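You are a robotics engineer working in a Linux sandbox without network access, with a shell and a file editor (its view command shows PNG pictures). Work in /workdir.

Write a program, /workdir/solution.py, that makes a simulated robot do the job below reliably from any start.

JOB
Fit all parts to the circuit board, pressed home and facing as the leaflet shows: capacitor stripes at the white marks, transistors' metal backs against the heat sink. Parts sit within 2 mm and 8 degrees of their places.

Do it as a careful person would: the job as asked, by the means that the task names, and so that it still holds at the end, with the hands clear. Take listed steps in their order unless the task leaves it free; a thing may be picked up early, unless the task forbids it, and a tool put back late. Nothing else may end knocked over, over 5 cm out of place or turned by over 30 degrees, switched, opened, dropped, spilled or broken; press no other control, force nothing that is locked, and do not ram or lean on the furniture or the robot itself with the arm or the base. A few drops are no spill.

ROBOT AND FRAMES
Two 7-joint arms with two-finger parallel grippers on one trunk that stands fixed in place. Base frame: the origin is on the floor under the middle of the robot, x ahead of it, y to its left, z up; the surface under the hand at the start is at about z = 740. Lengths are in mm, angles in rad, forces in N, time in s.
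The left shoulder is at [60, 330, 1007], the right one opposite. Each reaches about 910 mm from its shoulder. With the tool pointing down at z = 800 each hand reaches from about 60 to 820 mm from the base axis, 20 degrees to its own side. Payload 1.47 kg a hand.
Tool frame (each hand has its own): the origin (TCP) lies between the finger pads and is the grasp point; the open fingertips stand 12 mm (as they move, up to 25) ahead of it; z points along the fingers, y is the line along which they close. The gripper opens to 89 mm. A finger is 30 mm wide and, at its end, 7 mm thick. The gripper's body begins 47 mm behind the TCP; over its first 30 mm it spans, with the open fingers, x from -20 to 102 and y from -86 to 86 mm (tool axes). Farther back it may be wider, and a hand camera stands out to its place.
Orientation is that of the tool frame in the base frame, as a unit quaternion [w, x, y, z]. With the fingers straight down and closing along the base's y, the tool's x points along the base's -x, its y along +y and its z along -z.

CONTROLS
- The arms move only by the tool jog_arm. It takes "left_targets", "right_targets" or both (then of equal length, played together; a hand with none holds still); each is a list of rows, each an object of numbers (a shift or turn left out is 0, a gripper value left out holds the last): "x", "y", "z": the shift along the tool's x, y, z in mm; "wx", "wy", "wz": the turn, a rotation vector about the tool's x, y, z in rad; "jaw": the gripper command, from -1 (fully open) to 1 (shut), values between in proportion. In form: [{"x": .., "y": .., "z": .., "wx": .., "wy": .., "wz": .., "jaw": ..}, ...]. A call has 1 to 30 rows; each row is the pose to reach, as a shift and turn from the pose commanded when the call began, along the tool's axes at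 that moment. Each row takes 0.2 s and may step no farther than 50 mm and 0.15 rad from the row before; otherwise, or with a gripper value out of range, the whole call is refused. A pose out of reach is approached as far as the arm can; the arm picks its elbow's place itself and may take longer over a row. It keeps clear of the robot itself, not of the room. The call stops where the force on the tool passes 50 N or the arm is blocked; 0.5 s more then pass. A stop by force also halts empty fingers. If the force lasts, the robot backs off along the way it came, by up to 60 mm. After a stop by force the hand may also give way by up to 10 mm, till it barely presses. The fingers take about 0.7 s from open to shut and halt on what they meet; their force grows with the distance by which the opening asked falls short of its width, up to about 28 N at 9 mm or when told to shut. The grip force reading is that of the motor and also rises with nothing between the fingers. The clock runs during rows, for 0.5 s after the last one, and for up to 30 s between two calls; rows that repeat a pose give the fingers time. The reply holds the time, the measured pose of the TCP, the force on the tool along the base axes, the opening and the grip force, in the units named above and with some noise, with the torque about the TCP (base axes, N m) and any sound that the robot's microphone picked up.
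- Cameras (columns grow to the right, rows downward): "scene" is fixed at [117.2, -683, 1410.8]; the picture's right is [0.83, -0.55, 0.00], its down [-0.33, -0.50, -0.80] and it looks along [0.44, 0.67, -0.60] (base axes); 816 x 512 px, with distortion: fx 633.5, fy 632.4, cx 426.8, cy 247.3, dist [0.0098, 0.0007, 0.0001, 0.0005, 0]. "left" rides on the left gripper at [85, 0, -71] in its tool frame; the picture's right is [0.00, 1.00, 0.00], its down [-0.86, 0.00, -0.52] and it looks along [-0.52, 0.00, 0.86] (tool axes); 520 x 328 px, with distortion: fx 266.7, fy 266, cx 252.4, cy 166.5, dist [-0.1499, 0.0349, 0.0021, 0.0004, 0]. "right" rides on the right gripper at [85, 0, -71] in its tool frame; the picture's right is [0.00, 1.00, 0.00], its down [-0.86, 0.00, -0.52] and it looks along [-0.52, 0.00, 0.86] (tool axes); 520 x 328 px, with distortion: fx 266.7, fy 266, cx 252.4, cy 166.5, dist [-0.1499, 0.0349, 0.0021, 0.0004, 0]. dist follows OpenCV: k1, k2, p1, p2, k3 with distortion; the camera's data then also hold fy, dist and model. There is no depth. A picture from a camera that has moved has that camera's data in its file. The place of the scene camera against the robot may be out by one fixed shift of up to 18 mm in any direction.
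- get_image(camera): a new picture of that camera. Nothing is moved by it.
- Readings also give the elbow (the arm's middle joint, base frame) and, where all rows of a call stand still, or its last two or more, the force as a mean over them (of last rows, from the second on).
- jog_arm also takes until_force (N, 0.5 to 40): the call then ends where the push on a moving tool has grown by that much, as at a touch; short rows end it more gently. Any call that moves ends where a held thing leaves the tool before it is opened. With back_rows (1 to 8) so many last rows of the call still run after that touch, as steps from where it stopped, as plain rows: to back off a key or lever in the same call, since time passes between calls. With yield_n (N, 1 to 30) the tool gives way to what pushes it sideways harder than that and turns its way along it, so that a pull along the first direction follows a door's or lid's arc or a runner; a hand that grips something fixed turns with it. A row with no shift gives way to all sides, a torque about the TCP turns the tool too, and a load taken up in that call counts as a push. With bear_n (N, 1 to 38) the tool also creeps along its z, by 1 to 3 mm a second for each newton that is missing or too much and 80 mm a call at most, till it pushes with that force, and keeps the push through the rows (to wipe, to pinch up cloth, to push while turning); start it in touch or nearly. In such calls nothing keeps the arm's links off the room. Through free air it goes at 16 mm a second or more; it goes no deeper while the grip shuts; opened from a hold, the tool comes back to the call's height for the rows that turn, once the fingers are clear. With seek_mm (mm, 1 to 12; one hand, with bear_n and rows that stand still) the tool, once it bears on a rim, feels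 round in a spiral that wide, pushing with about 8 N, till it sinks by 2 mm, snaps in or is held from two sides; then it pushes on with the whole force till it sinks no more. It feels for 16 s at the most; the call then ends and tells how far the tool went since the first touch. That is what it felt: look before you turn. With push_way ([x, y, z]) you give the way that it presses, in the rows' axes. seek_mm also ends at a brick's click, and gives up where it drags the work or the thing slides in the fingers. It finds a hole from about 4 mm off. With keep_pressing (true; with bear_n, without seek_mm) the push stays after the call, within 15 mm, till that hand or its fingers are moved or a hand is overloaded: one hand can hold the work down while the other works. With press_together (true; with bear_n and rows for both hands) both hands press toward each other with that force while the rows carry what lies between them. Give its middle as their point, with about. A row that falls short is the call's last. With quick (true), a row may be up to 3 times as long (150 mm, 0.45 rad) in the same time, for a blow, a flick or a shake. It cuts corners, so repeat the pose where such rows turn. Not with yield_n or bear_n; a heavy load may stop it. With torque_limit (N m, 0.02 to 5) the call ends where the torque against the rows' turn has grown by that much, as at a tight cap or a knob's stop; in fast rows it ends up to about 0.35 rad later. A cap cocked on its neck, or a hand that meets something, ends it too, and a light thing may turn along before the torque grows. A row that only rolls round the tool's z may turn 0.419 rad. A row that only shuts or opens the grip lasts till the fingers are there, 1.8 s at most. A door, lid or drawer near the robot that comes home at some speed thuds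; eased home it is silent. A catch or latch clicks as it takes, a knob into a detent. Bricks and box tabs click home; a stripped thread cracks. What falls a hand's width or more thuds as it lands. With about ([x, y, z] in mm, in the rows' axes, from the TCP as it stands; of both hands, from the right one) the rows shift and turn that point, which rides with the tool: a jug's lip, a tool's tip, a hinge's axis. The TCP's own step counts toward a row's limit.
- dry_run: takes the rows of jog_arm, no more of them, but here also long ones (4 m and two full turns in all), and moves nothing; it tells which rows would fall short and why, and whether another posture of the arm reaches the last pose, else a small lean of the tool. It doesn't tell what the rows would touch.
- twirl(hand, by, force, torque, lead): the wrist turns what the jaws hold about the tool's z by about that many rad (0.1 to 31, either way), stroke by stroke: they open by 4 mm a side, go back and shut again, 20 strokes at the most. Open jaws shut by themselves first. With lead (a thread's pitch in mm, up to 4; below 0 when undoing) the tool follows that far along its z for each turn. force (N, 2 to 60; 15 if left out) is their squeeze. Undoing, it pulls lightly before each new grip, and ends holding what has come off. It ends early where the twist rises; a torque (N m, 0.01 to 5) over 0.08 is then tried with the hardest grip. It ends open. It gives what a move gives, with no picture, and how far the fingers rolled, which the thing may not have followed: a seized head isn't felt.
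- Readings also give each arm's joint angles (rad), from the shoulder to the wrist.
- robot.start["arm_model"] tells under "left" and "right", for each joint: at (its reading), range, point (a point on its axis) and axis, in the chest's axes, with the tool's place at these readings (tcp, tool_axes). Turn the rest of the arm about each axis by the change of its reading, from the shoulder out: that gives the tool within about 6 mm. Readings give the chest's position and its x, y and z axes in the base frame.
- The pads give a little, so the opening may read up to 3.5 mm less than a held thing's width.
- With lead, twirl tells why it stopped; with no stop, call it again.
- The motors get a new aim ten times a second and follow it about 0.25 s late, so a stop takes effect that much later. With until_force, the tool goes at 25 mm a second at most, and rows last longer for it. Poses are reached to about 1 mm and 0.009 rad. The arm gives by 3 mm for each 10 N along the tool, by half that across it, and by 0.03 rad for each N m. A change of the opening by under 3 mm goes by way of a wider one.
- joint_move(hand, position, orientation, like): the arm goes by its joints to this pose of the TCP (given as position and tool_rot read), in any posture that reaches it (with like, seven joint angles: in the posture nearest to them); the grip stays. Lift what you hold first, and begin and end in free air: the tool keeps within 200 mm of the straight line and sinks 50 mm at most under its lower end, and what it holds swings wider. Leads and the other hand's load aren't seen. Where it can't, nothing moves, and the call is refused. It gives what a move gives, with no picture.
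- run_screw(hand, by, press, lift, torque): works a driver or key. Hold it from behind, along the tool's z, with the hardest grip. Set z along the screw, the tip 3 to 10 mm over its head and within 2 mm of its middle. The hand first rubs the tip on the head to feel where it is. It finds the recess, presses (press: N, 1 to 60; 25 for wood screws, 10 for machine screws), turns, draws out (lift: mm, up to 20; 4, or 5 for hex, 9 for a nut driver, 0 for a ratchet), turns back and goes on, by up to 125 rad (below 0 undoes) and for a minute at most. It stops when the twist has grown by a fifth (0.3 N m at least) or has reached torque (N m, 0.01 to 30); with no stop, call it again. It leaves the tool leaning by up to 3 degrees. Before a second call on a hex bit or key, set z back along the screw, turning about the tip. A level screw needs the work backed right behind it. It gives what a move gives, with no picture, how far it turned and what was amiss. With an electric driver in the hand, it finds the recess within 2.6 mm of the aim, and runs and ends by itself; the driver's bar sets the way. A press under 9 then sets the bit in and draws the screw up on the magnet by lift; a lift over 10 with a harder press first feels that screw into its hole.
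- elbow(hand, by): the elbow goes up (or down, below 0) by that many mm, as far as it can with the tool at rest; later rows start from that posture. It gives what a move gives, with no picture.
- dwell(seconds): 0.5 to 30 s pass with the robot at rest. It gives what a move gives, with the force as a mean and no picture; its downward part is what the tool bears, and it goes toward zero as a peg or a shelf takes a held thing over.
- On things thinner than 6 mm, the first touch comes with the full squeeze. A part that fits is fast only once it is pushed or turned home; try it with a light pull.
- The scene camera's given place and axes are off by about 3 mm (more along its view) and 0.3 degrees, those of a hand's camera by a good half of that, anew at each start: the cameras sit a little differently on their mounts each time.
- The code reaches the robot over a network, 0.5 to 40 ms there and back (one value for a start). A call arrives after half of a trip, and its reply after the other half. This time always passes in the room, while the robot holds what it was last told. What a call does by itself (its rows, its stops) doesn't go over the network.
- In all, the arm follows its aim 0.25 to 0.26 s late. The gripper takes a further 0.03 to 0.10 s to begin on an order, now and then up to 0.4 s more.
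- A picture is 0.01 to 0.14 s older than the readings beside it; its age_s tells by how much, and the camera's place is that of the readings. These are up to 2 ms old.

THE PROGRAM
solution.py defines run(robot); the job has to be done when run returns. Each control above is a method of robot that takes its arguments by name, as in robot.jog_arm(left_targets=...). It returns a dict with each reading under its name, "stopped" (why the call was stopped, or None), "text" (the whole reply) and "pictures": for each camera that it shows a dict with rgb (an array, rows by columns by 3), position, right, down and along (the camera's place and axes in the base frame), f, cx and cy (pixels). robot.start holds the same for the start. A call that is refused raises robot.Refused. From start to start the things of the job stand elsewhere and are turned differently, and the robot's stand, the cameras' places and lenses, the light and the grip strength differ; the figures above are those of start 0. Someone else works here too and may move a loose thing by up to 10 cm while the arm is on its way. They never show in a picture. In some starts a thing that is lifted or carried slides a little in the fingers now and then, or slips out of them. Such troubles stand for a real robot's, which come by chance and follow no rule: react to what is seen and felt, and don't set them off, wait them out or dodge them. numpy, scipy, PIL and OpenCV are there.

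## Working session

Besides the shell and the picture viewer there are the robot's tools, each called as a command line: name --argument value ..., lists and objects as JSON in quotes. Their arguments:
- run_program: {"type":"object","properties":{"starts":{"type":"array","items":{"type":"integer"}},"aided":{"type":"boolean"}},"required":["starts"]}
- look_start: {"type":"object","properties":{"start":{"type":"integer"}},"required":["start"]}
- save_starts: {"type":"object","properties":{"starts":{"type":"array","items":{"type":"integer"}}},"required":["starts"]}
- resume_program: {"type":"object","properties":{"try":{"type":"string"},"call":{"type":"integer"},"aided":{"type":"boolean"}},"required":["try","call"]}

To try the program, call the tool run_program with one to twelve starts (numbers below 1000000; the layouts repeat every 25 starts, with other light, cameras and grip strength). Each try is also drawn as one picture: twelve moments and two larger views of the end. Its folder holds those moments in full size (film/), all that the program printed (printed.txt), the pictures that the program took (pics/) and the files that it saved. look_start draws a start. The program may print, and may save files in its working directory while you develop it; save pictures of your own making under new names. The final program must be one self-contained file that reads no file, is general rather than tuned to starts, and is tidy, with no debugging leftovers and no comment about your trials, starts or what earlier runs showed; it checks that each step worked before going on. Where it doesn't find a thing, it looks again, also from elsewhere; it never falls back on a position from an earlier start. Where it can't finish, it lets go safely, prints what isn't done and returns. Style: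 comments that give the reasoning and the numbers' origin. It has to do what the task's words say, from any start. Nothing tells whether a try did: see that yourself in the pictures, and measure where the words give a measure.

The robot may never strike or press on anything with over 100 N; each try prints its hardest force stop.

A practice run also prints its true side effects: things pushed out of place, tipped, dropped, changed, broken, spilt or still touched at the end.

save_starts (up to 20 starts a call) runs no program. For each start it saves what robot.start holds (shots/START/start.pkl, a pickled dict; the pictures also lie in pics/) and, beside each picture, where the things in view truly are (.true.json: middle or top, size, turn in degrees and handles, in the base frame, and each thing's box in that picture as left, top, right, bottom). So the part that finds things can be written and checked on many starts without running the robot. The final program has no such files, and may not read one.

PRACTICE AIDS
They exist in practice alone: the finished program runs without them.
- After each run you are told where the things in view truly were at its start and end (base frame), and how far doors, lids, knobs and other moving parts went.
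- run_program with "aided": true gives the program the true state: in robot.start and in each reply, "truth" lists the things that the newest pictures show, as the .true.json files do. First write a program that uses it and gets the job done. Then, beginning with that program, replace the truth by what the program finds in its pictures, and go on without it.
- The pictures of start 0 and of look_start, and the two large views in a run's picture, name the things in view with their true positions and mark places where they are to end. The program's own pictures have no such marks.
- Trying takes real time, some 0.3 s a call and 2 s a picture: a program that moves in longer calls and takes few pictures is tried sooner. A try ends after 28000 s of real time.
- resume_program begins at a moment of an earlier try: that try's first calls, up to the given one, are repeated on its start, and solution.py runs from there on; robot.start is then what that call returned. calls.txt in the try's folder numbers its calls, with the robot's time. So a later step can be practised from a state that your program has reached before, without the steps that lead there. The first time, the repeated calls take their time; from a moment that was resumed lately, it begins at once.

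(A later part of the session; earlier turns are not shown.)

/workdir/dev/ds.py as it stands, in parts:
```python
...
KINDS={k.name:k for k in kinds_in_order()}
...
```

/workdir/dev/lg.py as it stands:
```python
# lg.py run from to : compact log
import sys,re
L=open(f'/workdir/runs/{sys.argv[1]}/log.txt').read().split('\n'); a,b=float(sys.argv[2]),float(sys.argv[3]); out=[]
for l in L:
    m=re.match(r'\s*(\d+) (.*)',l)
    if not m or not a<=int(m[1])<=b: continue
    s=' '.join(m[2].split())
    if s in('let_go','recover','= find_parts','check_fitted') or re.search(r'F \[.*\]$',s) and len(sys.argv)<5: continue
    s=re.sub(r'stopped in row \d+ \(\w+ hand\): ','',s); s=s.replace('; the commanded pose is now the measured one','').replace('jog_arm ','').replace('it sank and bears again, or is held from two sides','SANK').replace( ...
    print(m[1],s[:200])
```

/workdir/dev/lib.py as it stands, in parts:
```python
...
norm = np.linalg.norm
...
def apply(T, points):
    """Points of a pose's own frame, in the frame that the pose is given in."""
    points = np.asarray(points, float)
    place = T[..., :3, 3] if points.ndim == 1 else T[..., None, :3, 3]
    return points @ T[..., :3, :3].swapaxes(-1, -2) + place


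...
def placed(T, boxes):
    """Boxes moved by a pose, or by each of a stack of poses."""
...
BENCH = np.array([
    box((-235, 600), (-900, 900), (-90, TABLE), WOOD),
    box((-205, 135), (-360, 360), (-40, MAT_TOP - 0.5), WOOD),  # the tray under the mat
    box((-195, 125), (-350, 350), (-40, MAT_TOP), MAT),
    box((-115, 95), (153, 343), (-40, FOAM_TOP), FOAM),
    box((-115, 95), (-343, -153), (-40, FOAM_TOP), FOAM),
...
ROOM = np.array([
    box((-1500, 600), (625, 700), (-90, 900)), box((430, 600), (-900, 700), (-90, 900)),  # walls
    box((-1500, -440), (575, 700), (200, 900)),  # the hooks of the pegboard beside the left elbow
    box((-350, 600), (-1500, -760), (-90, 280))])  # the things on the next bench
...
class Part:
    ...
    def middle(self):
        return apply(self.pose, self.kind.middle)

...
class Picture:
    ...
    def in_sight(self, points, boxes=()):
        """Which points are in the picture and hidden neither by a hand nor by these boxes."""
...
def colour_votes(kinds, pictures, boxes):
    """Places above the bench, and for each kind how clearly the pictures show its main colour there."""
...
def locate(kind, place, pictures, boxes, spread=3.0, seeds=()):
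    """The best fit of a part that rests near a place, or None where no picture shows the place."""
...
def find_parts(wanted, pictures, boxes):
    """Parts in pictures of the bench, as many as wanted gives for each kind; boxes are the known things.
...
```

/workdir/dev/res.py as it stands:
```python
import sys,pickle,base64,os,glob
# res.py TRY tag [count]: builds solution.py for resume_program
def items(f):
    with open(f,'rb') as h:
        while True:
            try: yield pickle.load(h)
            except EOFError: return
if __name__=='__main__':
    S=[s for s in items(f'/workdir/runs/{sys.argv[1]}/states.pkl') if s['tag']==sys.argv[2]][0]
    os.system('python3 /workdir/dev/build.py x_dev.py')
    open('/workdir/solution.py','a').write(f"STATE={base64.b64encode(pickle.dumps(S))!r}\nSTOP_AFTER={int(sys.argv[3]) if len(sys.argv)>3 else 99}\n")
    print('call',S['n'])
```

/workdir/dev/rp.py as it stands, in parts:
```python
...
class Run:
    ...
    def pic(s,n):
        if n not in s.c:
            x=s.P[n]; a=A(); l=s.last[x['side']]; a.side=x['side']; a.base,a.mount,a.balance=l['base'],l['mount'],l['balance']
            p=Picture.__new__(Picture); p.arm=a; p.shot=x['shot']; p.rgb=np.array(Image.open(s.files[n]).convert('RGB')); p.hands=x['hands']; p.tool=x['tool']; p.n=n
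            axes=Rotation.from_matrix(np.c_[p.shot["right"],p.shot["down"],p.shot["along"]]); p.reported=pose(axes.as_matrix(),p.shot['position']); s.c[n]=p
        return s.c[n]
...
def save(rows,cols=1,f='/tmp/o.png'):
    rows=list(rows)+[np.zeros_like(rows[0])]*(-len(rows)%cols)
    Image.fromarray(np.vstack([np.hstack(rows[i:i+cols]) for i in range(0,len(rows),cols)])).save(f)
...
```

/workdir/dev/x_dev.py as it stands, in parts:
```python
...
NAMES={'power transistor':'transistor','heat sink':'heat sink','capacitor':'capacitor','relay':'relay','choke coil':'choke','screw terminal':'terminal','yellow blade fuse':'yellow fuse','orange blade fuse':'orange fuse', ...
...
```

```bash
cd /workdir; python3 dev/lg.py 016_start18 797 830 all| cut -c1-250;  echo; python3 dev/lg.py 016_start1 270 790 | grep -v "overview" | sed 's/c[-0-9.]*\[[^]]*\] //' | cut -c1-150 | awk '!($1>320 && $1<480)'
```

```text
797 #440 right F [-0.5, -0.5, 0.2] w 24.5 [-2 80.4 6.5] FORCE
814 #441 right F [-2.4, 0.1, 6.6] w 24.5 [-1.5 83.3 2.6]
816 #442 right F [-7.2, -1.9, 17.7] w 25.0 [-2 84.8 0.1]
819 #443 right F [-3.1, -2.9, 20.2] w 24.2 [1.3 84.7 -13.2]
821 #444 right F [-0.7, -0.6, 1.3] w 24.2 [1.6 84.7 -12.9] FORCE
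821 press_home True [3.6 4.7 -12.9] 1.4deg

276 locate transistor q1.33 o0.47 lead134 d[-0.3 1.5 -1.4] 5.4deg ERR[0.6 0.3 0.2] yaw-2 tilt3(2)
276 fill ######## transistor2 cpu 100 real 572 call 137
276 look_at transistor [113 -263 -1] z[-0.6 0.05 -0.8 ]
286 locate capacitor q1.36 o0.48 lead208 d[-0 -0.2 1.5] 5.3deg ERR[0.6 0.2 0.9] yaw-0 tilt1(0)
286 locate transistor q0.54 o0.19 lead64 d[6.7 4 -7.7] 64.4deg ERR[147.6 28.3 -1 ] yaw82 tilt29(90)
286 find_parts relay [120 -259 3] q1.4 ERR[0.4 0.4 0.6] yaw-0 tilt3(0) MISSING ['transistor']
286 SETBACK it is not where it was seen
286 look_at transistor [-5 229 8] z[0 -0.05 1 ]
308 locate transistor q0.77 o0.43 lead178 d[0 -0.2 -0.8] 3.2deg ERR[-0.2 0.1 -0 ] yaw-2 tilt3(0)
308 find_parts transistor [-5 277 7] q1.3 ERR[0.3 0 -0.1] yaw-1 tilt4(0) MISSING ['transistor']
308 SETBACK it is not where it was seen
308 look_at transistor [-5 277 7] z[-0.06 -0.01 1 ]
320 locate transistor q1.17 o0.41 lead125 d[-0.3 -0.3 0.7] 3.1deg ERR[-0.2 -0.3 0.6] yaw2 tilt2(0)
320 find_parts transistor [-5 229 7] q1.4 ERR[0.2 -0.1 0.4] yaw0 tilt2(0)
320 pick_up left w5.0 cost1.4 z[0 -0.3 -1 ] y[1 0 0] tip[0 -1 11.8] lean15
486 locate transistor q1.28 o0.45 lead97 d[0.9 1.1 -1 ] 11.3deg ERR[0.8 -0.4 0.5] yaw-10 tilt4(2)
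486 fill ######## transistor4 cpu 127 real 931 call 236
486 look_at transistor [-18 -281 17] z[0 -0 -1]
496 locate transistor q-0.34 o0.26 lead66 d[-6.3 -12 -18 ] 105.9deg ERR[-2.6 -1.2 2.7] yaw9 tilt-16(90)
496 find_parts transistor [-124 -260 -2] q0.9 ERR[-100.2 37.3 0.4] yaw-134 tilt-22(90)
496 SETBACK it is not where it was seen
496 look_at transistor [-124 -260 -2] z[0.52 -0.77 0.37]
512 locate choke q1.40 o0.49 lead186 d[-0.1 -0.9 -0.4] 4.0deg ERR[0.9 -0.4 1.2] yaw0 tilt-2(62)
512 locate transistor q0.68 o0.33 lead-248 d[-3.8 3.8 -8.3] 87.2deg ERR[-97 37.7 -10.2] yaw149 tilt-49(90)
512 find_parts transistor [-31 -297 -4] q1.5 ERR[0.8 -0.4 1 ] yaw178 tilt-2(90)
512 SETBACK it is not where it was seen
512 look_at transistor [-31 -297 -4] z[-0.79 -0.61 0.03]
526 locate transistor q0.41 o0.53 lead111 d[-0.1 0.1 -0.2] 178.4deg ERR[0.7 -0.2 1.1] yaw-1 tilt-0(90)
526 find_parts transistor [-119 -268 2] q1.6 ERR[-94.3 28 2.2] yaw48 tilt-51(90)
526 SETBACK it is not where it was seen
526 look_at transistor [-119 -268 2] z[0.43 -0.45 0.78]
534 locate choke q1.56 o0.55 lead329 d[-0.5 0.5 -0.3] 2.8deg ERR[0.4 0.1 1.1] yaw-0 tilt0(62)
534 locate transistor q0.89 o0.31 lead52 d[-11.6 13.7 -10.8] 157.6deg ERR[-105.7 44.4 -5.1] yaw-130 tilt-11(90)
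534 pick_up right w34.0 cost18.0 z[0.5 0.9 0.1] y[0.1 -0.1 1 ] tip[12.5 -8.6 8 ] lean15
542 st True q0.00 o0.11 lead0
547 SETBACK the fingers did not close on it as they should
551 look_at transistor [-130 -254 -9] z[0.38 -0.91 0.19]
563 locate choke q1.39 o0.49 lead234 d[0.2 1 -0 ] 8.2deg ERR[0.6 -0.3 0.8] yaw1 tilt-1(60)
563 locate none
563 find_parts transistor [-132 -550 -24] q1.6 ERR[-98.6 -256.1 -19.4] yaw150 tilt0(90)
563 SETBACK it is not where it was seen
563 look_at transistor [-132 -550 -24] z[-0.99 -0.16 -0.01]
580 locate transistor q-0.57 o0.22 lead25 d[-7.4 -14.1 5.2] 112.0deg ERR[-106.2 -270.8 -15.8] yaw-6 tilt-16(90)
580 find_parts MISSING ['transistor']
580 SETBACK it is not where it was seen
580 fill ######## heat sink1 cpu 156 real 1065 call 285
580 look_at heat sink [172 227 -20] z[1 -0 -0.02]
594 locate heat sink q1.28 o0.45 lead382 d[0.4 -0.1 0.6] 3.4deg ERR[0.3 -0.8 0.2] yaw0 tilt-2(90)
594 find_parts MISSING ['transistor']
594 pick_up left w57.0 cost13.4 z[0.9 -0 0.5] y[0.1 1 -0.2] tip[-8.1 49.5 18.2] lean30
611 st True q1.23 o0.43 lead0
617 SETBACK the fingers did not close on it as they should
622 look_at heat sink [172 227 -20] z[1 0 0.04]
634 locate heat sink q1.32 o0.46 lead227 d[12.3 -24 -0.2] 3.9deg ERR[0.6 -0.5 0 ] yaw0 tilt-2(90)
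634 find_parts MISSING ['transistor']
634 pick_up left w30.0 cost16.0 z[0.9 -0.3 0.3] y[-0.3 -0.9 -0.2] tip[-4.6 61.7 15 ] lean30
646 st True q1.59 o0.56 lead0
652 SETBACK the fingers did not close on it as they should
657 look_at heat sink [185 203 -20] z[1 -0.06 0.03]
669 locate heat sink q1.30 o0.46 lead102 d[5.6 -17.5 0.4] 3.7deg ERR[0.2 0.2 0.4] yaw-0 tilt-2(90)
669 find_parts MISSING ['transistor']
669 SETBACK no hand can get at it
669 look_at heat sink [190 186 -19] z[0.99 -0.13 0.03]
682 locate heat sink q1.39 o0.49 lead131 d[0.3 -0.2 -0.5] 0.2deg ERR[0.5 -0 -0 ] yaw-0 tilt-1(90)
682 find_parts MISSING ['transistor']
682 pick_up left w36.0 cost16.5 z[0.9 0.1 0.5] y[0.2 -0.9 -0.3] tip[-8.4 -57.7 5.9] lean30
691 st True q1.17 o0.41 lead0
697 #338 left F [0.4, -0.3, 0.3] w 0.1 [157.8 130.7 8.9] the held thing left the tool
697 SETBACK the fingers did not close on it as they should
701 look_at heat sink [190 185 -20] z[0.99 -0.13 0.03]
712 locate heat sink q1.34 o0.47 lead189 d[10 13.5 0.4] 2.7deg ERR[0.5 -0.6 0.3] yaw0 tilt-2(90)
712 find_parts MISSING ['transistor']
712 pick_up right w29.0 cost19.5 z[0.7 0.5 0.4] y[0.2 -0.8 0.6] tip[-10.7 -60.6 16.4] lean45
726 st True q1.25 o0.44 lead0
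732 SETBACK the fingers did not close on it as they should
737 look_at heat sink [200 199 -20] z[1 -0.08 0.03]
749 locate heat sink q1.33 o0.47 lead410 d[6.2 11.8 0.3] 4.9deg ERR[-0.3 -0.2 0.6] yaw0 tilt-2(90)
749 find_parts MISSING ['transistor']
749 pick_up left w57.0 cost16.1 z[0.9 -0 0.5] y[0.1 1 -0.2] tip[-8.1 49.6 18.5] lean30
763 st True q1.44 o0.50 lead0
770 #371 left F [0.3, -1.0, 1.2] w 0.0 [197.9 256.1 19.2] the held thing left the tool
770 SETBACK the fingers did not close on it as they should
774 fill ######## capacitor1 cpu 195 real 1307 call 373
774 look_at capacitor [60 -190 9] z[-0 -0.03 1 ]
```

```bash
cd /workdir; f() { python3 dev/lg.py $1 $2 $3 | grep -v "overview" | sed 's/c[-0-9.]*\[[^]]*\] //' | cut -c1-160; echo; }; f 016_start1 325 470; f 016_start1 1915 2240;  f 016_start14 1935 2160
```

```text
326 st True q1.47 o0.52 lead0
332 close_on width 5.0 of 5.0 off [-0.3 0.2 -0.4]
335 inspect left
351 fit_in_hand q0.88 o0.31 lead18 d[3.1 0.5 -1.3] 0.5deg w5.3 y[1 -0 -0]
351 inspect ERR[-0.8 -0.9 3 ] yaw1 tilt-1(69)
351 press_home left lean14
366 #182 left F [-0.2, -0.4, 0.7] w 5.0 [38.3 18.4 7.2] FORCE
374 #183 left F [1.1, -0.5, 0.4] w 5.0 [39.8 21.2 -1 ] heard: snap SANK
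374 press_home True [1.4 3.2 -1 ] 1.5deg
393 locate transistor q1.36 o0.48 lead118 d[0.2 0.8 -1.3] 2.9deg ERR[-0.1 1 0.2] yaw0 tilt2(1)
393 fill ######## transistor3 cpu 120 real 766 call 192
393 look_at transistor [-5 229 7] z[-0 0.04 1 ]
411 locate transistor q0.99 o0.43 lead188 d[1 -0.1 0 ] 8.6deg ERR[1.7 0.2 0.4] yaw7 tilt5(0)
411 pick_up right w5.0 cost1.0 z[0 -0.3 -1 ] y[1 0 0] tip[0 -1 11.8] lean16
420 st True q0.62 o0.22 lead0
426 close_on width 5.7 of 5.0 off [1 3.2 0.1]
429 inspect right
451 fit_in_hand q0.97 o0.34 lead25 d[2 3.5 0.5] 1.1deg w5.0 y[1 -0 0]
451 inspect ERR[-3.4 -1.2 -2.6] yaw0 tilt0(41)
451 press_home right lean15
462 #226 right F [-0.5, -1.1, 1.8] w 4.7 [38.5 -17.7 5.5] FORCE
470 #227 right F [-0.3, 0.1, 0.2] w 4.7 [37 -14.7 -2.5] heard: snap SANK
470 press_home True [-1.4 3.3 -2.5] 2.2deg

1917 locate orange fuse q1.17 o0.47 lead360 d[0.6 0.6 1.5] 179.3deg ERR[-0.4 0.6 1 ] yaw1 tilt1(0)
1917 fill ######## logic card1 cpu 297 real 3346 call 975
1917 look_at logic card [-71 185 6] z[0.02 0 1 ]
1929 locate logic card q1.21 o0.42 lead433 d[-0.1 -0.4 0.2] 0.6deg ERR[-0.4 -0.4 0.2] yaw0 tilt1(0)
1929 pick_up left w1.6 cost1.2 z[0 -0 -1] y[1 0 0] tip[0 0 20.5] lean1
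1933 st True q1.02 o0.47 lead0
1938 close_on width 3.8 of 1.6 off [0.3 0.1 -0.4]
1942 inspect left
1958 fit_in_hand q1.07 o0.40 lead221 d[1.2 0.7 -3.8] 179.8deg w4.1 y[1 0 0]
1958 inspect ERR[-0.1 7.1 7.1] yaw180 tilt69(55)
1958 hand_over from left w1.6 cost4.1 z[0 -0 -1] y[-1 -0 0] tip[0 0 20.5] at [-40 13 130]
1971 SETBACK the fingers did not close on it as they should
1978 lay_down
1986 #1013 left F [-0.3, 0.6, 0.6] w 3.8 [9.3 216.9 29 ] FORCE
1990 look_at logic card [8 217 16] z[0 0 -1]
2001 locate logic card q0.29 o0.19 lead215 d[-17 6.8 -9.4] 148.5deg ERR[-1.4 -3.3 10.8] yaw-10 tilt-0(91)
2001 find_parts MISSING ['logic card']
2001 SETBACK it is not where it was seen
2056 find_parts logic card [-8 227 -3] q1.2 ERR[-0.6 -0.3 0.3] yaw-0 tilt1(91)
2056 look_at logic card [-8 227 -3] z[-0.77 0.63 -0.04]
2074 locate logic card q1.26 o0.51 lead695 d[0.1 0.2 -0.6] 0.4deg ERR[-0.5 -0.1 -0.3] yaw-0 tilt1(91)
2074 SETBACK no hand can get at it
2074 look_at logic card [-8 227 -4] z[-0.77 0.63 -0.03]
2085 locate logic card q0.65 o0.57 lead696 d[0.3 -0 0.4] 1.2deg ERR[-0.2 -0.2 0.2] yaw-0 tilt2(91)
2085 find_parts MISSING ['logic card']
2085 SETBACK it is not where it was seen
2142 find_parts logic card [-8 227 -4] q1.2 ERR[-0.5 -0.2 -0.6] yaw-0 tilt-0(91)
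2142 look_at logic card [-8 227 -4] z[-0.77 0.63 -0.01]
2169 locate logic card q0.99 o0.58 lead829 d[-0.1 0.1 0.6] 1.7deg ERR[-0.6 -0.1 0 ] yaw-0 tilt1(91)
2169 pick_up left w39.0 cost10.9 z[-1 -0 0] y[0 -1 -0.2] tip[-2.4 1.7 -2.8] lean0
2176 st True q1.18 o0.51 lead0
2182 close_on width 37.7 of 39.0 off [0.1 1 -0.3]
2185 inspect left
2203 fit_in_hand q0.48 o0.35 lead373 d[0.1 1.6 -0 ] 8.7deg w38.0 y[-0.02 -1 -0.01]
2203 SETBACK it is not in the fingers
2203 lay_down
2210 #1138 left F [-0.2, -0.7, 0.4] w 37.7 [71.7 214.1 -2.3] FORCE
2214 look_at logic card [62 205 -2] z[-0.72 -0.7 -0 ]
2223 locate logic card q1.26 o0.57 lead888 d[-0.7 -0.4 -1.5] 2.2deg ERR[0.1 0.2 -0.3] yaw0 tilt1(91)
2223 pick_up left w47.0 cost10.0 z[-1 0 0] y[0 -0.7 0.7] tip[-2.4 -10.3 0.8] lean0
2232 st False q-0.90 o0.43 lead0
2232 SETBACK it was moved

1936 #1012 left F [-2.9, 6.3, 13.8] w 29.2 [-52.5 -43.6 10.3] heard: snap
1936 press_home True [-2.5 0.4 -0.2] 1.0deg
1953 locate orange fuse q1.28 o0.45 lead250 d[-0.4 0.1 0.9] 3.6deg ERR[-0.2 -0 0.4] yaw-1 tilt0(3)
1953 fill ######## logic card1 cpu 279 real 3603 call 1022
1953 look_at logic card [-72 185 5] z[-0.09 -0.02 1 ]
1969 locate logic card q1.39 o0.49 lead457 d[0.2 -0 0.5] 4.6deg ERR[-0.6 -0.4 0.2] yaw-1 tilt1(0)
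1969 pick_up left w1.6 cost1.2 z[0 -0 -1] y[-1 -0 0] tip[0 0 20.5] lean1
1974 st True q1.09 o0.39 lead0
1980 close_on width 4.0 of 1.6 off [-0.1 0.3 -0.4]
1983 inspect left
2001 fit_in_hand q1.01 o0.35 lead-17 d[-2 0 -0.6] 178.7deg w4.3 y[-1 0.01 -0 ]
2001 inspect ERR[2.1 5 4.2] yaw179 tilt65(58)
2001 hand_over from left w1.6 cost4.1 z[0 -0 -1] y[-1 -0 0] tip[0 0 20.5] at [-40 13 130]
2013 SETBACK the fingers did not close on it as they should
2020 lay_down
2028 #1062 left F [0.6, -0.2, 0.7] w 4.0 [-4.2 213.5 26.4] FORCE
2032 look_at logic card [-4 213 13] z[-0 0 -1]
2042 locate logic card q1.00 o0.57 lead784 d[-0.6 -19.8 -17 ] 179.9deg ERR[-0.2 -1 0.2] yaw0 tilt1(91)
2042 pick_up left w37.0 cost10.1 z[-1 0 0] y[0 1 0.1] tip[-2.4 0.6 -2.9] lean0
2049 st True q1.45 o0.59 lead0
2055 close_on width 37.0 of 37.0 off [0.5 -0.2 -1 ]
2058 inspect left
2075 fit_in_hand q0.87 o0.42 lead443 d[-1.5 -0.7 -0.4] 4.3deg w37.3 y[0.01 1 0.01]
2075 inspect ERR[-0.6 -0.8 0.4] yaw3 tilt-3(109)
2075 hand_over from left w1.6 cost3.8 z[0 -0 -1] y[-1 -0 0] tip[0 0 20.5] at [-40 109 81]
2091 close_on width 1.7 of 1.6 off [0.5 1.1 -0.6]
2098 inspect right
2116 fit_in_hand q1.09 o0.38 lead263 d[-0.6 0.8 -1.5] 174.0deg w2.0 y[-1 -0 -0]
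2116 inspect ERR[3.1 -7.2 6 ] yaw176 tilt86(43)
2116 hand_over from right w1.6 cost4.1 z[0 -0 -1] y[-1 -0 0] tip[0 0 20.5] at [-41 -13 130]
2128 SETBACK the fingers did not close on it as they should
2135 lay_down
2141 #1122 right F [-0.8, 0.4, 0.6] w 1.7 [14.9 -235.9 29.3] FORCE
2145 look_at logic card [15 -236 17] z[-0 -0 -1]
2155 locate logic card q-0.11 o0.18 lead80 d[-20.4 0.2 -7.5] 148.7deg ERR[-1.3 -6 12.4] yaw-13 tilt-13(91)
2155 find_parts MISSING ['logic card']
2155 SETBACK it is not where it was seen
```

```bash
cd /workdir/dev; export OMP_NUM_THREADS=1 OPENBLAS_NUM_THREADS=1; python3 - <<'EOF'
from rp import *
np.set_printoptions(precision=2)
def d(T): return f"{T[:3,3]} {np.degrees(Rotation.from_matrix(T[:3,:3]).as_rotvec())}"
for f in sorted(glob.glob('/workdir/runs/016*/states.pkl')):
    S=next(items(f)); 
    for s,(b,m,*_) in S['arms'].items(): print(f.split('/')[3][4:],s[0],'base',b[:3,3],np.degrees(np.arctan2(b[1,0],b[0,0])).round(2),'mount',d(m))
rows=[]
for n,t in (('016_start1',1958),('016_start14',2001),('016_start14',2116),('016_start17',1603),('016_start8',1663)):
    r=Run(n); fs=[f for f in r.fits if f['now'].startswith('logic') and 'inspect' in f['stage']]; rows+=r.rows([min(fs,key=lambda f:abs(f['t']-t))],200,raw=True)
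save(rows)
EOF
```

```text
start1 l base [644.53 -89.28 768.63] 0.03 mount [1.33 0.29 0.46] [-0.04  0.03  0.02]
start1 r base [646.64 -89.14 770.36] -0.1 mount [-0.57  2.37 -3.18] [-0.07  0.01 -0.01]
start14 l base [544.94 -89.45 769.22] -0.12 mount [1.17 1.37 2.62] [-0.02 -0.   -0.  ]
start14 r base [545.19 -87.54 770.51] 0.2 mount [ 2.6   0.5  -0.85] [-0.03  0.05  0.  ]
start17 l base [545.96 -39.57 768.27] -0.06 mount [2.42 1.2  0.29] [ 0.03  0.05 -0.01]
start17 r base [544.82 -37.73 769.01] -0.19 mount [ 3.04 -2.38  1.03] [ 0.01  0.04 -0.01]
start18 l base [445.49 -39.83 768.18] -0.19 mount [-0.23 -0.53  1.65] [-0.03  0.01  0.02]
start18 r base [445.38 -37.73 770.25] -0.28 mount [-0.21  1.16 -3.91] [-0.03 -0.01 -0.01]
start22 l base [694.09  61.21 768.92] 0.08 mount [1.3  1.21 0.98] [-0.06  0.01 -0.  ]
start22 r base [695.    59.08 770.14] 0.1 mount [0.   0.07 0.27] [0.01 0.01 0.01]
start8 l base [444.67 -39.5  768.75] -0.01 mount [ 0.25 -0.32 -1.57] [0.01 0.   0.  ]
start8 r base [445.9  -38.7  770.64] -0.11 mount [ 0.29  2.16 -1.09] [-0.02  0.01  0.  ]
```

View /tmp/o.png

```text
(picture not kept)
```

```bash
cd /workdir; f() { python3 dev/lg.py $1 $2 $3 | grep -v "overview" | sed 's/c[-0-9.]*\[[^]]*\] //' | cut -c1-170; echo; }; grep -h "50 N\|passed\|blocked" runs/016_start17/log.txt | cut -c1-250; f 016_start17 1375 1440; f 016_start18 1195 1275; grep -h POSTURE runs/016*/log.txt | cut -c1-150; f 016_start14 500 570;  f 016_start14 1070 1130; f 016_start18 1745 1785
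```

```text
   196    #100 jog_arm left F [-3.2, 2.4, 2.4] w 4.8 [37.6 53.9 -0.3] heard: snap stopped in row 9 (left hand): the force on the tool passed its limit at 50 N (the readings are from after the stop); the commanded pose is now the measured one
1388 locate yellow fuse q0.89 o0.37 lead192 d[0.4 0.9 0.1] 3.3deg ERR[0.5 0.2 0.6] yaw-1 tilt3(0)
1388 fill ######## orange fuse1 cpu 203 real 2476 call 722
1388 look_at orange fuse [159 -329 -26] z[-0.02 -1 0.06]
1401 locate orange fuse q1.36 o0.48 lead805 d[0.1 0.2 0.1] 2.8deg ERR[1 0.8 0.4] yaw0 tilt1(87)
1401 pick_up right w24.0 cost12.9 z[1 -0 -0] y[0 -0.2 1 ] tip[-1.1 16 12.4] lean0
1410 st True q1.22 o0.43 lead0
1415 SETBACK the fingers did not close on it as they should
1421 look_at orange fuse [159 -329 -25] z[-0.05 -1 0.04]
1430 locate orange fuse q1.43 o0.50 lead755 d[1.8 13.8 -0.6] 10.2deg ERR[0.6 0.6 -0.2] yaw-0 tilt0(87)
1430 pick_up right w29.0 cost5.9 z[1 0 -0.3] y[0 1 0] tip[-3.1 0 -9.1] lean12
1439 st True q1.05 o0.37 lead0

1204 locate choke q1.30 o0.45 lead426 d[0.5 -0.1 1.2] 178.8deg ERR[2.1 0.4 0.6] yaw-1 tilt-2(93)
1204 pick_up left w26.0 cost4.6 z[-1 0 -0] y[0 1 0] tip[-4 0 -5.5] lean2
1211 REFUSED joint_move it found no way there; nothing moved [0 -0.46 0.15 2.32 0.06 1.27 0.12] [1.22 0.71 -0 1.38 -0.01 1.02 2.06] False
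1214 REFUSED joint_move it found no way there; nothing moved [1.24 0.32 0.02 1.99 -0.02 0.8 2.11] [1.22 0.71 -0 1.38 -0.01 1.02 2.06] False
1214 REFUSED joint_move it found no way there; nothing moved [1.24 0.32 0.02 1.99 -0.02 0.8 2.11] [1.22 0.71 -0 1.38 -0.01 1.02 2.06] False
1215 REFUSED joint_move it found no way there; nothing moved [1.23 0.37 0.02 1.86 -0.02 0.88 2.1 ] [1.22 0.71 -0 1.38 -0.01 1.02 2.06] False
1216 REFUSED joint_move it found no way there; nothing moved [1.24 0.21 0.03 1.93 -0.02 0.97 2.11] [1.22 0.71 -0 1.38 -0.01 1.02 2.06] False
1216 REFUSED joint_move it found no way there; nothing moved [1.24 0.21 0.03 1.93 -0.02 0.97 2.11] [1.39 0.3 0 1.97 -0.02 0.84 2.24] False
1217 REFUSED joint_move it found no way there; nothing moved [0.83 -0.02 0.43 2.08 0 1.04 2.1 ] [1.22 0.71 -0 1.38 -0.01 1.02 2.06] False
1218 REFUSED joint_move it found no way there; nothing moved [0.85 0.01 0.46 2.33 -0.02 0.77 2.16] [1.22 0.71 -0 1.38 -0.01 1.02 2.06] False
1218 REFUSED joint_move it found no way there; nothing moved [0.85 0.01 0.46 2.33 -0.02 0.77 2.16] [1.39 0.3 0 1.97 -0.02 0.84 2.24] False
1220 REFUSED joint_move it found no way there; nothing moved [1.23 0.32 0.04 1.99 -0.03 0.8 2.12] [1.39 0.3 0 1.97 -0.02 0.84 2.24] False
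1220 REFUSED joint_move it found no way there; nothing moved [1.22 0.37 0.04 1.86 -0.03 0.88 2.1 ] [1.39 0.3 0 1.97 -0.02 0.84 2.24] False
1220 REFUSED joint_move it found no way there; nothing moved [1.22 0.37 0.04 1.86 -0.03 0.88 2.1 ] [1.5 0.24 0 2.16 -0.03 0.71 2.36] False
1221 REFUSED joint_move it found no way there; nothing moved [1.29 0.13 0.1 1.81 -0.03 1.16 2.23] [1.39 0.3 0 1.97 -0.02 0.84 2.24] False
1221 REFUSED joint_move it found no way there; nothing moved [1.29 0.13 0.1 1.81 -0.03 1.16 2.23] [1.5 0.24 0 2.16 -0.03 0.71 2.36] False
1223 POSTURE left [1.21 -0.02 0.05 2.08 0 1.04 2.09] [0.73 -0.02 0.53 2.08 0 1.04 2.1 ]
1223 REFUSED joint_move it found no way there; nothing moved [1.21 -0.02 0.05 2.08 0 1.04 2.09] [1.39 0.3 0 1.97 -0.02 0.84 2.24] False
1223 REFUSED joint_move it found no way there; nothing moved [1.21 -0.02 0.05 2.08 0 1.04 2.09] [1.5 0.24 0 2.16 -0.03 0.71 2.36] False
1224 REFUSED joint_move it found no way there; nothing moved [1.2 0.32 0.06 1.99 -0.04 0.81 2.12] [1.5 0.24 0 2.16 -0.03 0.71 2.36] False
1225 REFUSED joint_move it found no way there; nothing moved [1.19 0.21 0.07 1.92 -0.03 0.98 2.12] [1.5 0.24 0 2.16 -0.03 0.71 2.36] False
1226 REFUSED joint_move it found no way there; nothing moved [0.95 0.01 0.36 2.33 -0.02 0.77 2.16] [1.5 0.24 0 2.16 -0.03 0.71 2.36] False
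1229 REFUSED joint_move it found no way there; nothing moved [0.01 -0.46 0.14 2.33 0.07 1.27 0.12] [1.22 0.71 -0 1.38 -0.01 1.02 2.06] False
1229 REFUSED joint_move it found no way there; nothing moved [0.01 -0.46 0.14 2.33 0.07 1.27 0.12] [1.39 0.3 0 1.97 -0.02 0.84 2.24] False
1229 REFUSED joint_move it found no way there; nothing moved [0.01 -0.46 0.14 2.33 0.07 1.27 0.12] [1.5 0.24 0 2.16 -0.03 0.71 2.36] False
1230 REFUSED joint_move it found no way there; nothing moved [-0.2 -0.84 -0.01 2.56 -0.01 1.41 -0.2 ] [1.39 0.3 0 1.97 -0.02 0.84 2.24] False
1230 REFUSED joint_move it found no way there; nothing moved [-0.2 -0.84 -0.01 2.56 -0.01 1.41 -0.2 ] [1.5 0.24 0 2.16 -0.03 0.71 2.36] False
1232 REFUSED joint_move it found no way there; nothing moved [0.01 -0.46 0.14 2.32 0.07 1.28 0.11] [1.22 0.71 -0 1.38 -0.01 1.02 2.06] False
1232 SETBACK no free way for the arm
1232 look_at choke [-138 -241 -10] z[0.67 0.75 -0.01]
1242 locate choke q1.32 o0.46 lead462 d[-0.9 0.3 -0.1] 2.6deg ERR[1.3 0.6 0.5] yaw2 tilt-2(93)
1242 pick_up left w26.0 cost4.6 z[-1 0 -0] y[0 -1 -0] tip[-4 0 -5.5] lean3
1249 REFUSED joint_move it found no way there; nothing moved [-0.11 -0.61 -0 2.36 -0.01 1.39 -0.12] [1.22 0.69 -0 1.41 -0.02 0.99 -1.03] False
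1251 REFUSED joint_move it found no way there; nothing moved [0 -0.46 0.14 2.32 0.07 1.28 0.11] [1.22 0.69 -0 1.41 -0.02 0.99 -1.03] False
1251 REFUSED joint_move it found no way there; nothing moved [0 -0.46 0.14 2.32 0.07 1.28 0.11] [1.22 0.69 -0 1.41 -0.02 0.99 -1.03] False
1253 REFUSED joint_move it found no way there; nothing moved [0 -0.46 0.14 2.32 0.07 1.28 0.11] [1.22 0.69 -0 1.41 -0.02 0.99 -1.03] False
1254 REFUSED joint_move it found no way there; nothing moved [0.04 -0.45 0.21 2.31 0.09 1.27 0.19] [1.22 0.69 -0 1.41 -0.02 0.99 -1.03] False
1254 REFUSED joint_move it found no way there; nothing moved [0 -0.52 0.27 2.39 0.14 1.26 0.19] [1.22 0.69 -0 1.41 -0.02 0.99 -1.03] False
1255 REFUSED joint_move it found no way there; nothing moved [0.01 -0.45 0.13 2.12 0.06 1.47 0.11] [1.22 0.69 -0 1.41 -0.02 0.99 -1.03] False
1256 REFUSED joint_move it found no way there; nothing moved [-0.02 -0.4 0.09 2.07 0.04 1.48 0.06] [1.22 0.69 -0 1.41 -0.02 0.99 -1.03] False
1257 REFUSED joint_move it found no way there; nothing moved [0.01 -0.62 0.11 2.12 0.06 1.64 0.09] [1.22 0.69 -0 1.41 -0.02 0.99 -1.03] False
1258 REFUSED joint_move it found no way there; nothing moved [-0.01 -0.65 0.03 2.1 0.02 1.69 0.01] [1.22 0.69 -0 1.41 -0.02 0.99 -1.03] False
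1259 REFUSED joint_move it found no way there; nothing moved [0.01 -0.67 0.11 2.25 0.07 1.56 0.1 ] [1.22 0.69 -0 1.41 -0.02 0.99 -1.03] False
1260 REFUSED joint_move it found no way there; nothing moved [0.01 -0.77 0.08 2.34 0.06 1.57 0.07] [1.22 0.69 -0 1.41 -0.02 0.99 -1.03] False
1260 REFUSED joint_move it found no way there; nothing moved [0.01 -0.77 0.08 2.34 0.06 1.57 0.07] [1.22 0.69 -0 1.41 -0.02 0.99 -1.03] False
1260 REFUSED joint_move it found no way there; nothing moved [0.02 -0.75 0.09 2.27 0.06 1.62 0.08] [1.22 0.69 -0 1.41 -0.02 0.99 -1.03] False
1261 REFUSED joint_move it found no way there; nothing moved [-0.01 -0.73 0.02 2.16 0.01 1.71 0.01] [1.22 0.69 -0 1.41 -0.02 0.99 -1.03] False
1262 REFUSED joint_move it found no way there; nothing moved [0.01 -0.69 0.07 2.09 0.04 1.75 0.07] [1.22 0.69 -0 1.41 -0.02 0.99 -1.03] False
1264 REFUSED joint_move it found no way there; nothing moved [0.01 -0.45 0.14 2.32 0.06 1.28 0.11] [1.22 0.69 -0 1.41 -0.02 0.99 -1.03] False
1265 REFUSED joint_move it found no way there; nothing moved [-0 -0.84 0.03 2.35 0.03 1.63 0.02] [1.22 0.69 -0 1.41 -0.02 0.99 -1.03] False
1266 REFUSED joint_move it found no way there; nothing moved [0.01 -0.89 0.17 2.32 0.13 1.71 0.13] [1.22 0.69 -0 1.41 -0.02 0.99 -1.03] False
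1266 REFUSED joint_move it found no way there; nothing moved [0 -0.87 0.25 2.25 0.19 1.75 0.19] [1.22 0.69 -0 1.41 -0.02 0.99 -1.03] False
1268 REFUSED joint_move it found no way there; nothing moved [0.01 -0.39 0.41 1.59 0.15 1.9 0.44] [1.22 0.69 -0 1.41 -0.02 0.99 -1.03] False
1268 SETBACK no free way for the arm
1268 look_at choke [-139 -241 -11] z[0.63 0.77 -0.01]

  1034    POSTURE left [ 0.42 -0.34  0.1   2.55 -0.94  1.04 -0.75] [-0.2  -0.83  0.    2.56  0.    1.42 -0.21]
  1223    POSTURE left [ 1.21 -0.02  0.05  2.08  0.    1.04  2.09] [ 0.73 -0.02  0.53  2.08  0.    1.04  2.1 ]
  1453    POSTURE left [ 1.14 -0.02  0.11  2.21 -0.01  0.94 -1.01] [ 0.7  -0.02  0.54  2.21  0.    0.95 -1.02]
  2058    POSTURE left [ 0.45 -0.03  0.01  2.31  0.84  0.89  1.9 ] [ 0.15 -0.37  0.03  2.46  0.63  1.09  0.89]
   975     POSTURE right [0.08 0.83 0.01 1.33 0.64 0.84 1.55] [-0.2  -0.83  0.    2.56 -0.    1.42 -0.2 ]
  1298    POSTURE left [ 0.54  0.7   0.03  1.44  0.78  0.87 -0.39] [ 0.57  0.7  -0.01  1.44  0.8   0.88 -1.84]
500 st True q1.26 o0.44 lead0
506 close_on width 15.6 of 17.0 off [0.3 0.6 0.3]
509 inspect right
525 fit_in_hand q0.31 o0.46 lead116 d[-0.1 1.4 1 ] 7.0deg w15.9 y[-0 1 -0.01]
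525 SETBACK it is not in the fingers
525 lay_down
535 #272 right F [0.2, -0.3, 1.7] w 15.6 [-70.4 -235.6 -4.4] FORCE
539 look_at transistor [-81 -247 -5] z[-0.66 -0.75 -0.01]
547 locate transistor q1.27 o0.45 lead366 d[1 0.1 0.3] 3.5deg ERR[-0 0.6 0.6] yaw-1 tilt-1(90)
547 pick_up right w16.0 cost10.1 z[1 0 0] y[-0 -1 0] tip[0.2 0 -3.5] lean1
551 st True q1.20 o0.42 lead0
557 close_on width 16.0 of 16.0 off [0.4 -0 -0.2]
560 inspect right

1076 locate capacitor q-0.09 o0.47 lead358 d[0.6 -0.1 0.5] 2.9deg ERR[0.6 -0 0.6] yaw-3 tilt1(0)
1076 fill ######## relay1 cpu 169 real 1976 call 554
1076 look_at relay [-161 -118 3] z[-0.01 -0.02 1 ]
1088 locate relay q-0.90 o0.10 lead56 d[1.5 -0.7 -1.5] 41.1deg ERR[-3.9 92.1 2.4] yaw-3 tilt-58(90)
1088 find_parts MISSING ['relay']
1088 SETBACK it is not where it was seen

1757 close_on width 8.5 of 8.6 off [-0.9 -1 0.2]
1763 inspect right
1778 fit_in_hand q0.44 o0.46 lead225 d[-0.7 -1.4 -3.1] 1.3deg w8.8 y[-1 0 0]
1778 SETBACK it is not in the fingers
1778 lay_down
```

```bash
cd /workdir/dev; export OMP_NUM_THREADS=1 OPENBLAS_NUM_THREADS=1; python3 lg.py 016_start17 180 198 all | cut -c1-120; cat > t_srch.py <<'EOF'
# replays the searches for a lost part (overviews outside the survey), with the other parts known
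from rp import *
import lib
def b0(r): b=r.last['right']['base'][:3,3]; return np.r_[np.round((b[:2]-[45,11])/50)*50+[45,11],770.]
def cases(name):
    r=Run(name); S={s['tag']:s for s in items(r.dir+'/states.pkl')}; G=[]
    for n,p in r.P.items():
        if p['stage'][-1]=='overview' and p['now']!='survey':
            if G and G[-1][-1]==last and not(p['side']=='left' and r.P[last]['side']=='right'): G[-1].append(n)
            else: G.append([n])
        last=n
    for g in G:
        now=r.P[g[0]]['now']; s=S[now]; k=KINDS[now[:-1]]; T={}
        for n in g:
            for t in r.P[n]['truth']:
                if t['name'] in NAMES: T[t['name'],tuple(np.round(np.array(t['centre'])/8))]=(NAMES[t['name']],np.array(t['centre'])-b0(r),t['tilt'])
        known=[(KINDS[a],P) for a,P,h in s['parts'] if any(n==a and norm(c-apply(P,KINDS[a].middle))<12 for n,c,_ in T.values()) or h is not None]
        lost=[(n,c,t) for n,c,t in T.values() if not any(a.name==n and norm(c-apply(P,a.middle))<12 for a,P in known)]
        yield r,g,k,np.concatenate([BENCH,ROOM,s['leaflet']]+[placed(P,a.boxes) for a,P in known]),lost
if __name__=='__main__':
  for name in sys.argv[1:]:
    for r,g,k,boxes,lost in cases(name):
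        pics=[r.pic(n) for n in g]; t0=time.time(); F=find_parts({k:1},pics,boxes); s=''
        grid,votes=colour_votes([k],pics,boxes)
        for n,c,t in lost:
            if n==k.name:
                near=norm(grid-c,axis=1)<max(10,k.radius/2); v=votes[0][near].max(); f=locate(k,c,pics,boxes)
                s+=f" | true {c.round()} tilt{t} vote {v:.2f} (best {votes[0].max():.2f}) seen {sum(p.in_sight(c[None]+4*Z,boxes)[0] for p in pics)} "+(f"q{f.quality:.2f} c{f.colour:.2f} o{f.outline:.2f} d{norm(apply(f.pose,k.middle)-c):.0f}" if f else '')
        print(name[4:],g[0],len(g),k.name,'->',[(p.middle.round(),round(p.fit.quality,1)) for p in F],s,flush=True)
EOF
(python3 t_srch.py 016_start22 016_start8 016_start14 > /tmp/a.txt & python3 t_srch.py 016_start18 016_start1 016_start17 > /tmp/b.txt; wait); cat /tmp/a.txt /tmp/b.txt | sed 's/array//g; s/np.float64//g; s/  */ /g'
```

```text
191 #98 left F [1.3, -2.4, 7.8] w 4.8 [37.3 53.6 2.1]
193 #99 left F [-7.7, 2.7, 23.5] w 4.8 [37.6 53.8 1.2]
196 #100 left F [-3.2, 2.4, 2.4] w 4.8 [37.6 53.9 -0.3] heard: snap the force on the tool passed its limit at 50 N (the 
196 press_home True [-0.7 -0.1 -0.3] 1.0deg
start22 268 17 heat sink -> [] | true [ 7. -188. 6.] tilt89 vote -0.69 (best -0.63) seen 5 q1.26 c2.33 o0.44 d9
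start22 305 17 heat sink -> [] | true [ 7. -188. 6.] tilt89 vote 0.54 (best 0.60) seen 7 q1.73 c2.32 o0.60 d5
start22 341 18 heat sink -> [] | true [ 7. -188. 6.] tilt89 vote -0.00 (best 0.34) seen 4 q1.34 c2.29 o0.47 d6
start22 513 18 capacitor -> [(([ -0., -413., -18.]), (1.7))] | true [ -1. -410. -17.] tilt90 vote 2.49 (best 2.49) seen 4 q1.71 c2.22 o0.61 d3
start22 701 18 relay -> [] | true [-133. -300. -2.] tilt180 vote 0.39 (best 1.37) seen 5 q1.21 c0.73 o0.54 d4
start22 739 18 relay -> [(([-133., -300., -6.]), (1.4))] | true [-133. -300. -2.] tilt180 vote 0.89 (best 0.96) seen 5 q1.37 c0.82 o0.57 d4
start22 791 16 relay -> [(([-174., -328., -5.]), (1.3))] | true [-177. -328. -5.] tilt90 vote 0.19 (best 0.60) seen 4 q1.21 c0.72 o0.59 d4
start22 886 17 relay -> [] | true [-179. -83. -5.] tilt90 vote -0.57 (best 0.60) seen 2 q1.24 c0.74 o0.65 d5
start22 923 17 relay -> [(([-184., -83., -5.]), (1.3))] | true [-179. -83. -5.] tilt90 vote 1.51 (best 1.51) seen 4 q1.32 c0.79 o0.57 d5
start22 1018 17 choke -> [(([-107., -385., -22.]), (1.3))] | true [-104. -381. -22.] tilt93 vote 2.32 (best 2.33) seen 3 q1.36 c1.77 o0.56 d5
start8 250 18 transistor -> [(([ -5., 325., 8.]), (1.3))] | true [ -5. 325. 1.] tilt0 vote 0.33 (best 0.62) seen 5 q1.28 c0.77 o0.55 d7
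start14 564 18 relay -> [] | true [-156. -213. -5.] tilt90 vote -0.28 (best 1.40) seen 6 q1.44 c1.05 o0.50 d5
start14 602 18 relay -> [(([-157., -218., -5.]), (1.5))] | true [-156. -213. -5.] tilt90 vote 1.55 (best 1.56) seen 5 q1.47 c0.88 o0.51 d5
start14 1135 18 logic card -> [] | true [ -1. -231. -4.] tilt91 vote 0.97 (best 0.99) seen 9 q0.09 c0.12 o0.53 d5
start14 1173 18 logic card -> [] | true [ -1. -231. -4.] tilt91 vote 1.87 (best 1.87) seen 5 q0.55 c0.71 o0.48 d5
start18 208 18 transistor -> [] | true [-18. 100. 2.] tilt90 vote -1.32 (best 0.63) seen 6 q-2.67 c-1.60 o0.39 d13
start18 246 18 transistor -> [] | true [-18. 100. 2.] tilt90 vote -1.26 (best 1.11) seen 5 q-2.20 c-1.32 o0.21 d12
start18 284 18 transistor -> [] | true [-18. 100. 2.] tilt90 vote -1.97 (best 0.50) seen 2 q-2.07 c-1.24 o0.23 d11
start18 1153 18 orange fuse -> [(([-116., 24., -15.]), (1.5))] | true [-112. 22. -15.] tilt87 vote 1.45 (best 1.45) seen 5 q1.51 c2.44 o0.53 d4
start1 1024 18 logic card -> [(([ -8., 227., -3.]), (1.2))] | true [ -5. 225. -4.] tilt91 vote 1.12 (best 1.44) seen 7 q0.66 c0.85 o0.62 d4
start1 1075 18 logic card -> [(([ -8., 227., -4.]), (1.2))] | true [ -5. 225. -4.] tilt91 vote 1.12 (best 1.12) seen 3 q1.15 c1.49 o0.60 d4
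start17 853 18 logic card -> [] | true [-107. 254. -4.] tilt91 vote 0.15 (best 0.35) seen 6 q0.33 c0.43 o0.53 d4
start17 892 18 logic card -> [(([-111., 253., -3.]), (1.2))] | true [-107. 254. -4.] tilt91 vote 0.59 (best 1.83) seen 3 q0.48 c0.62 o0.54 d4
start17 998 18 logic card -> [] | true [ 22. -222. -4.] tilt91 vote 1.44 (best 1.44) seen 7 q0.47 c0.61 o0.50 d3/workdir/dev/lib.py:965: RuntimeWarning: divide by zero encountered in divide
  weight = (1 < depth) * (depth < view.nearest.ravel()[at] + 3) * np.minimum(1, 330 / abs(depth)) ** 3
```

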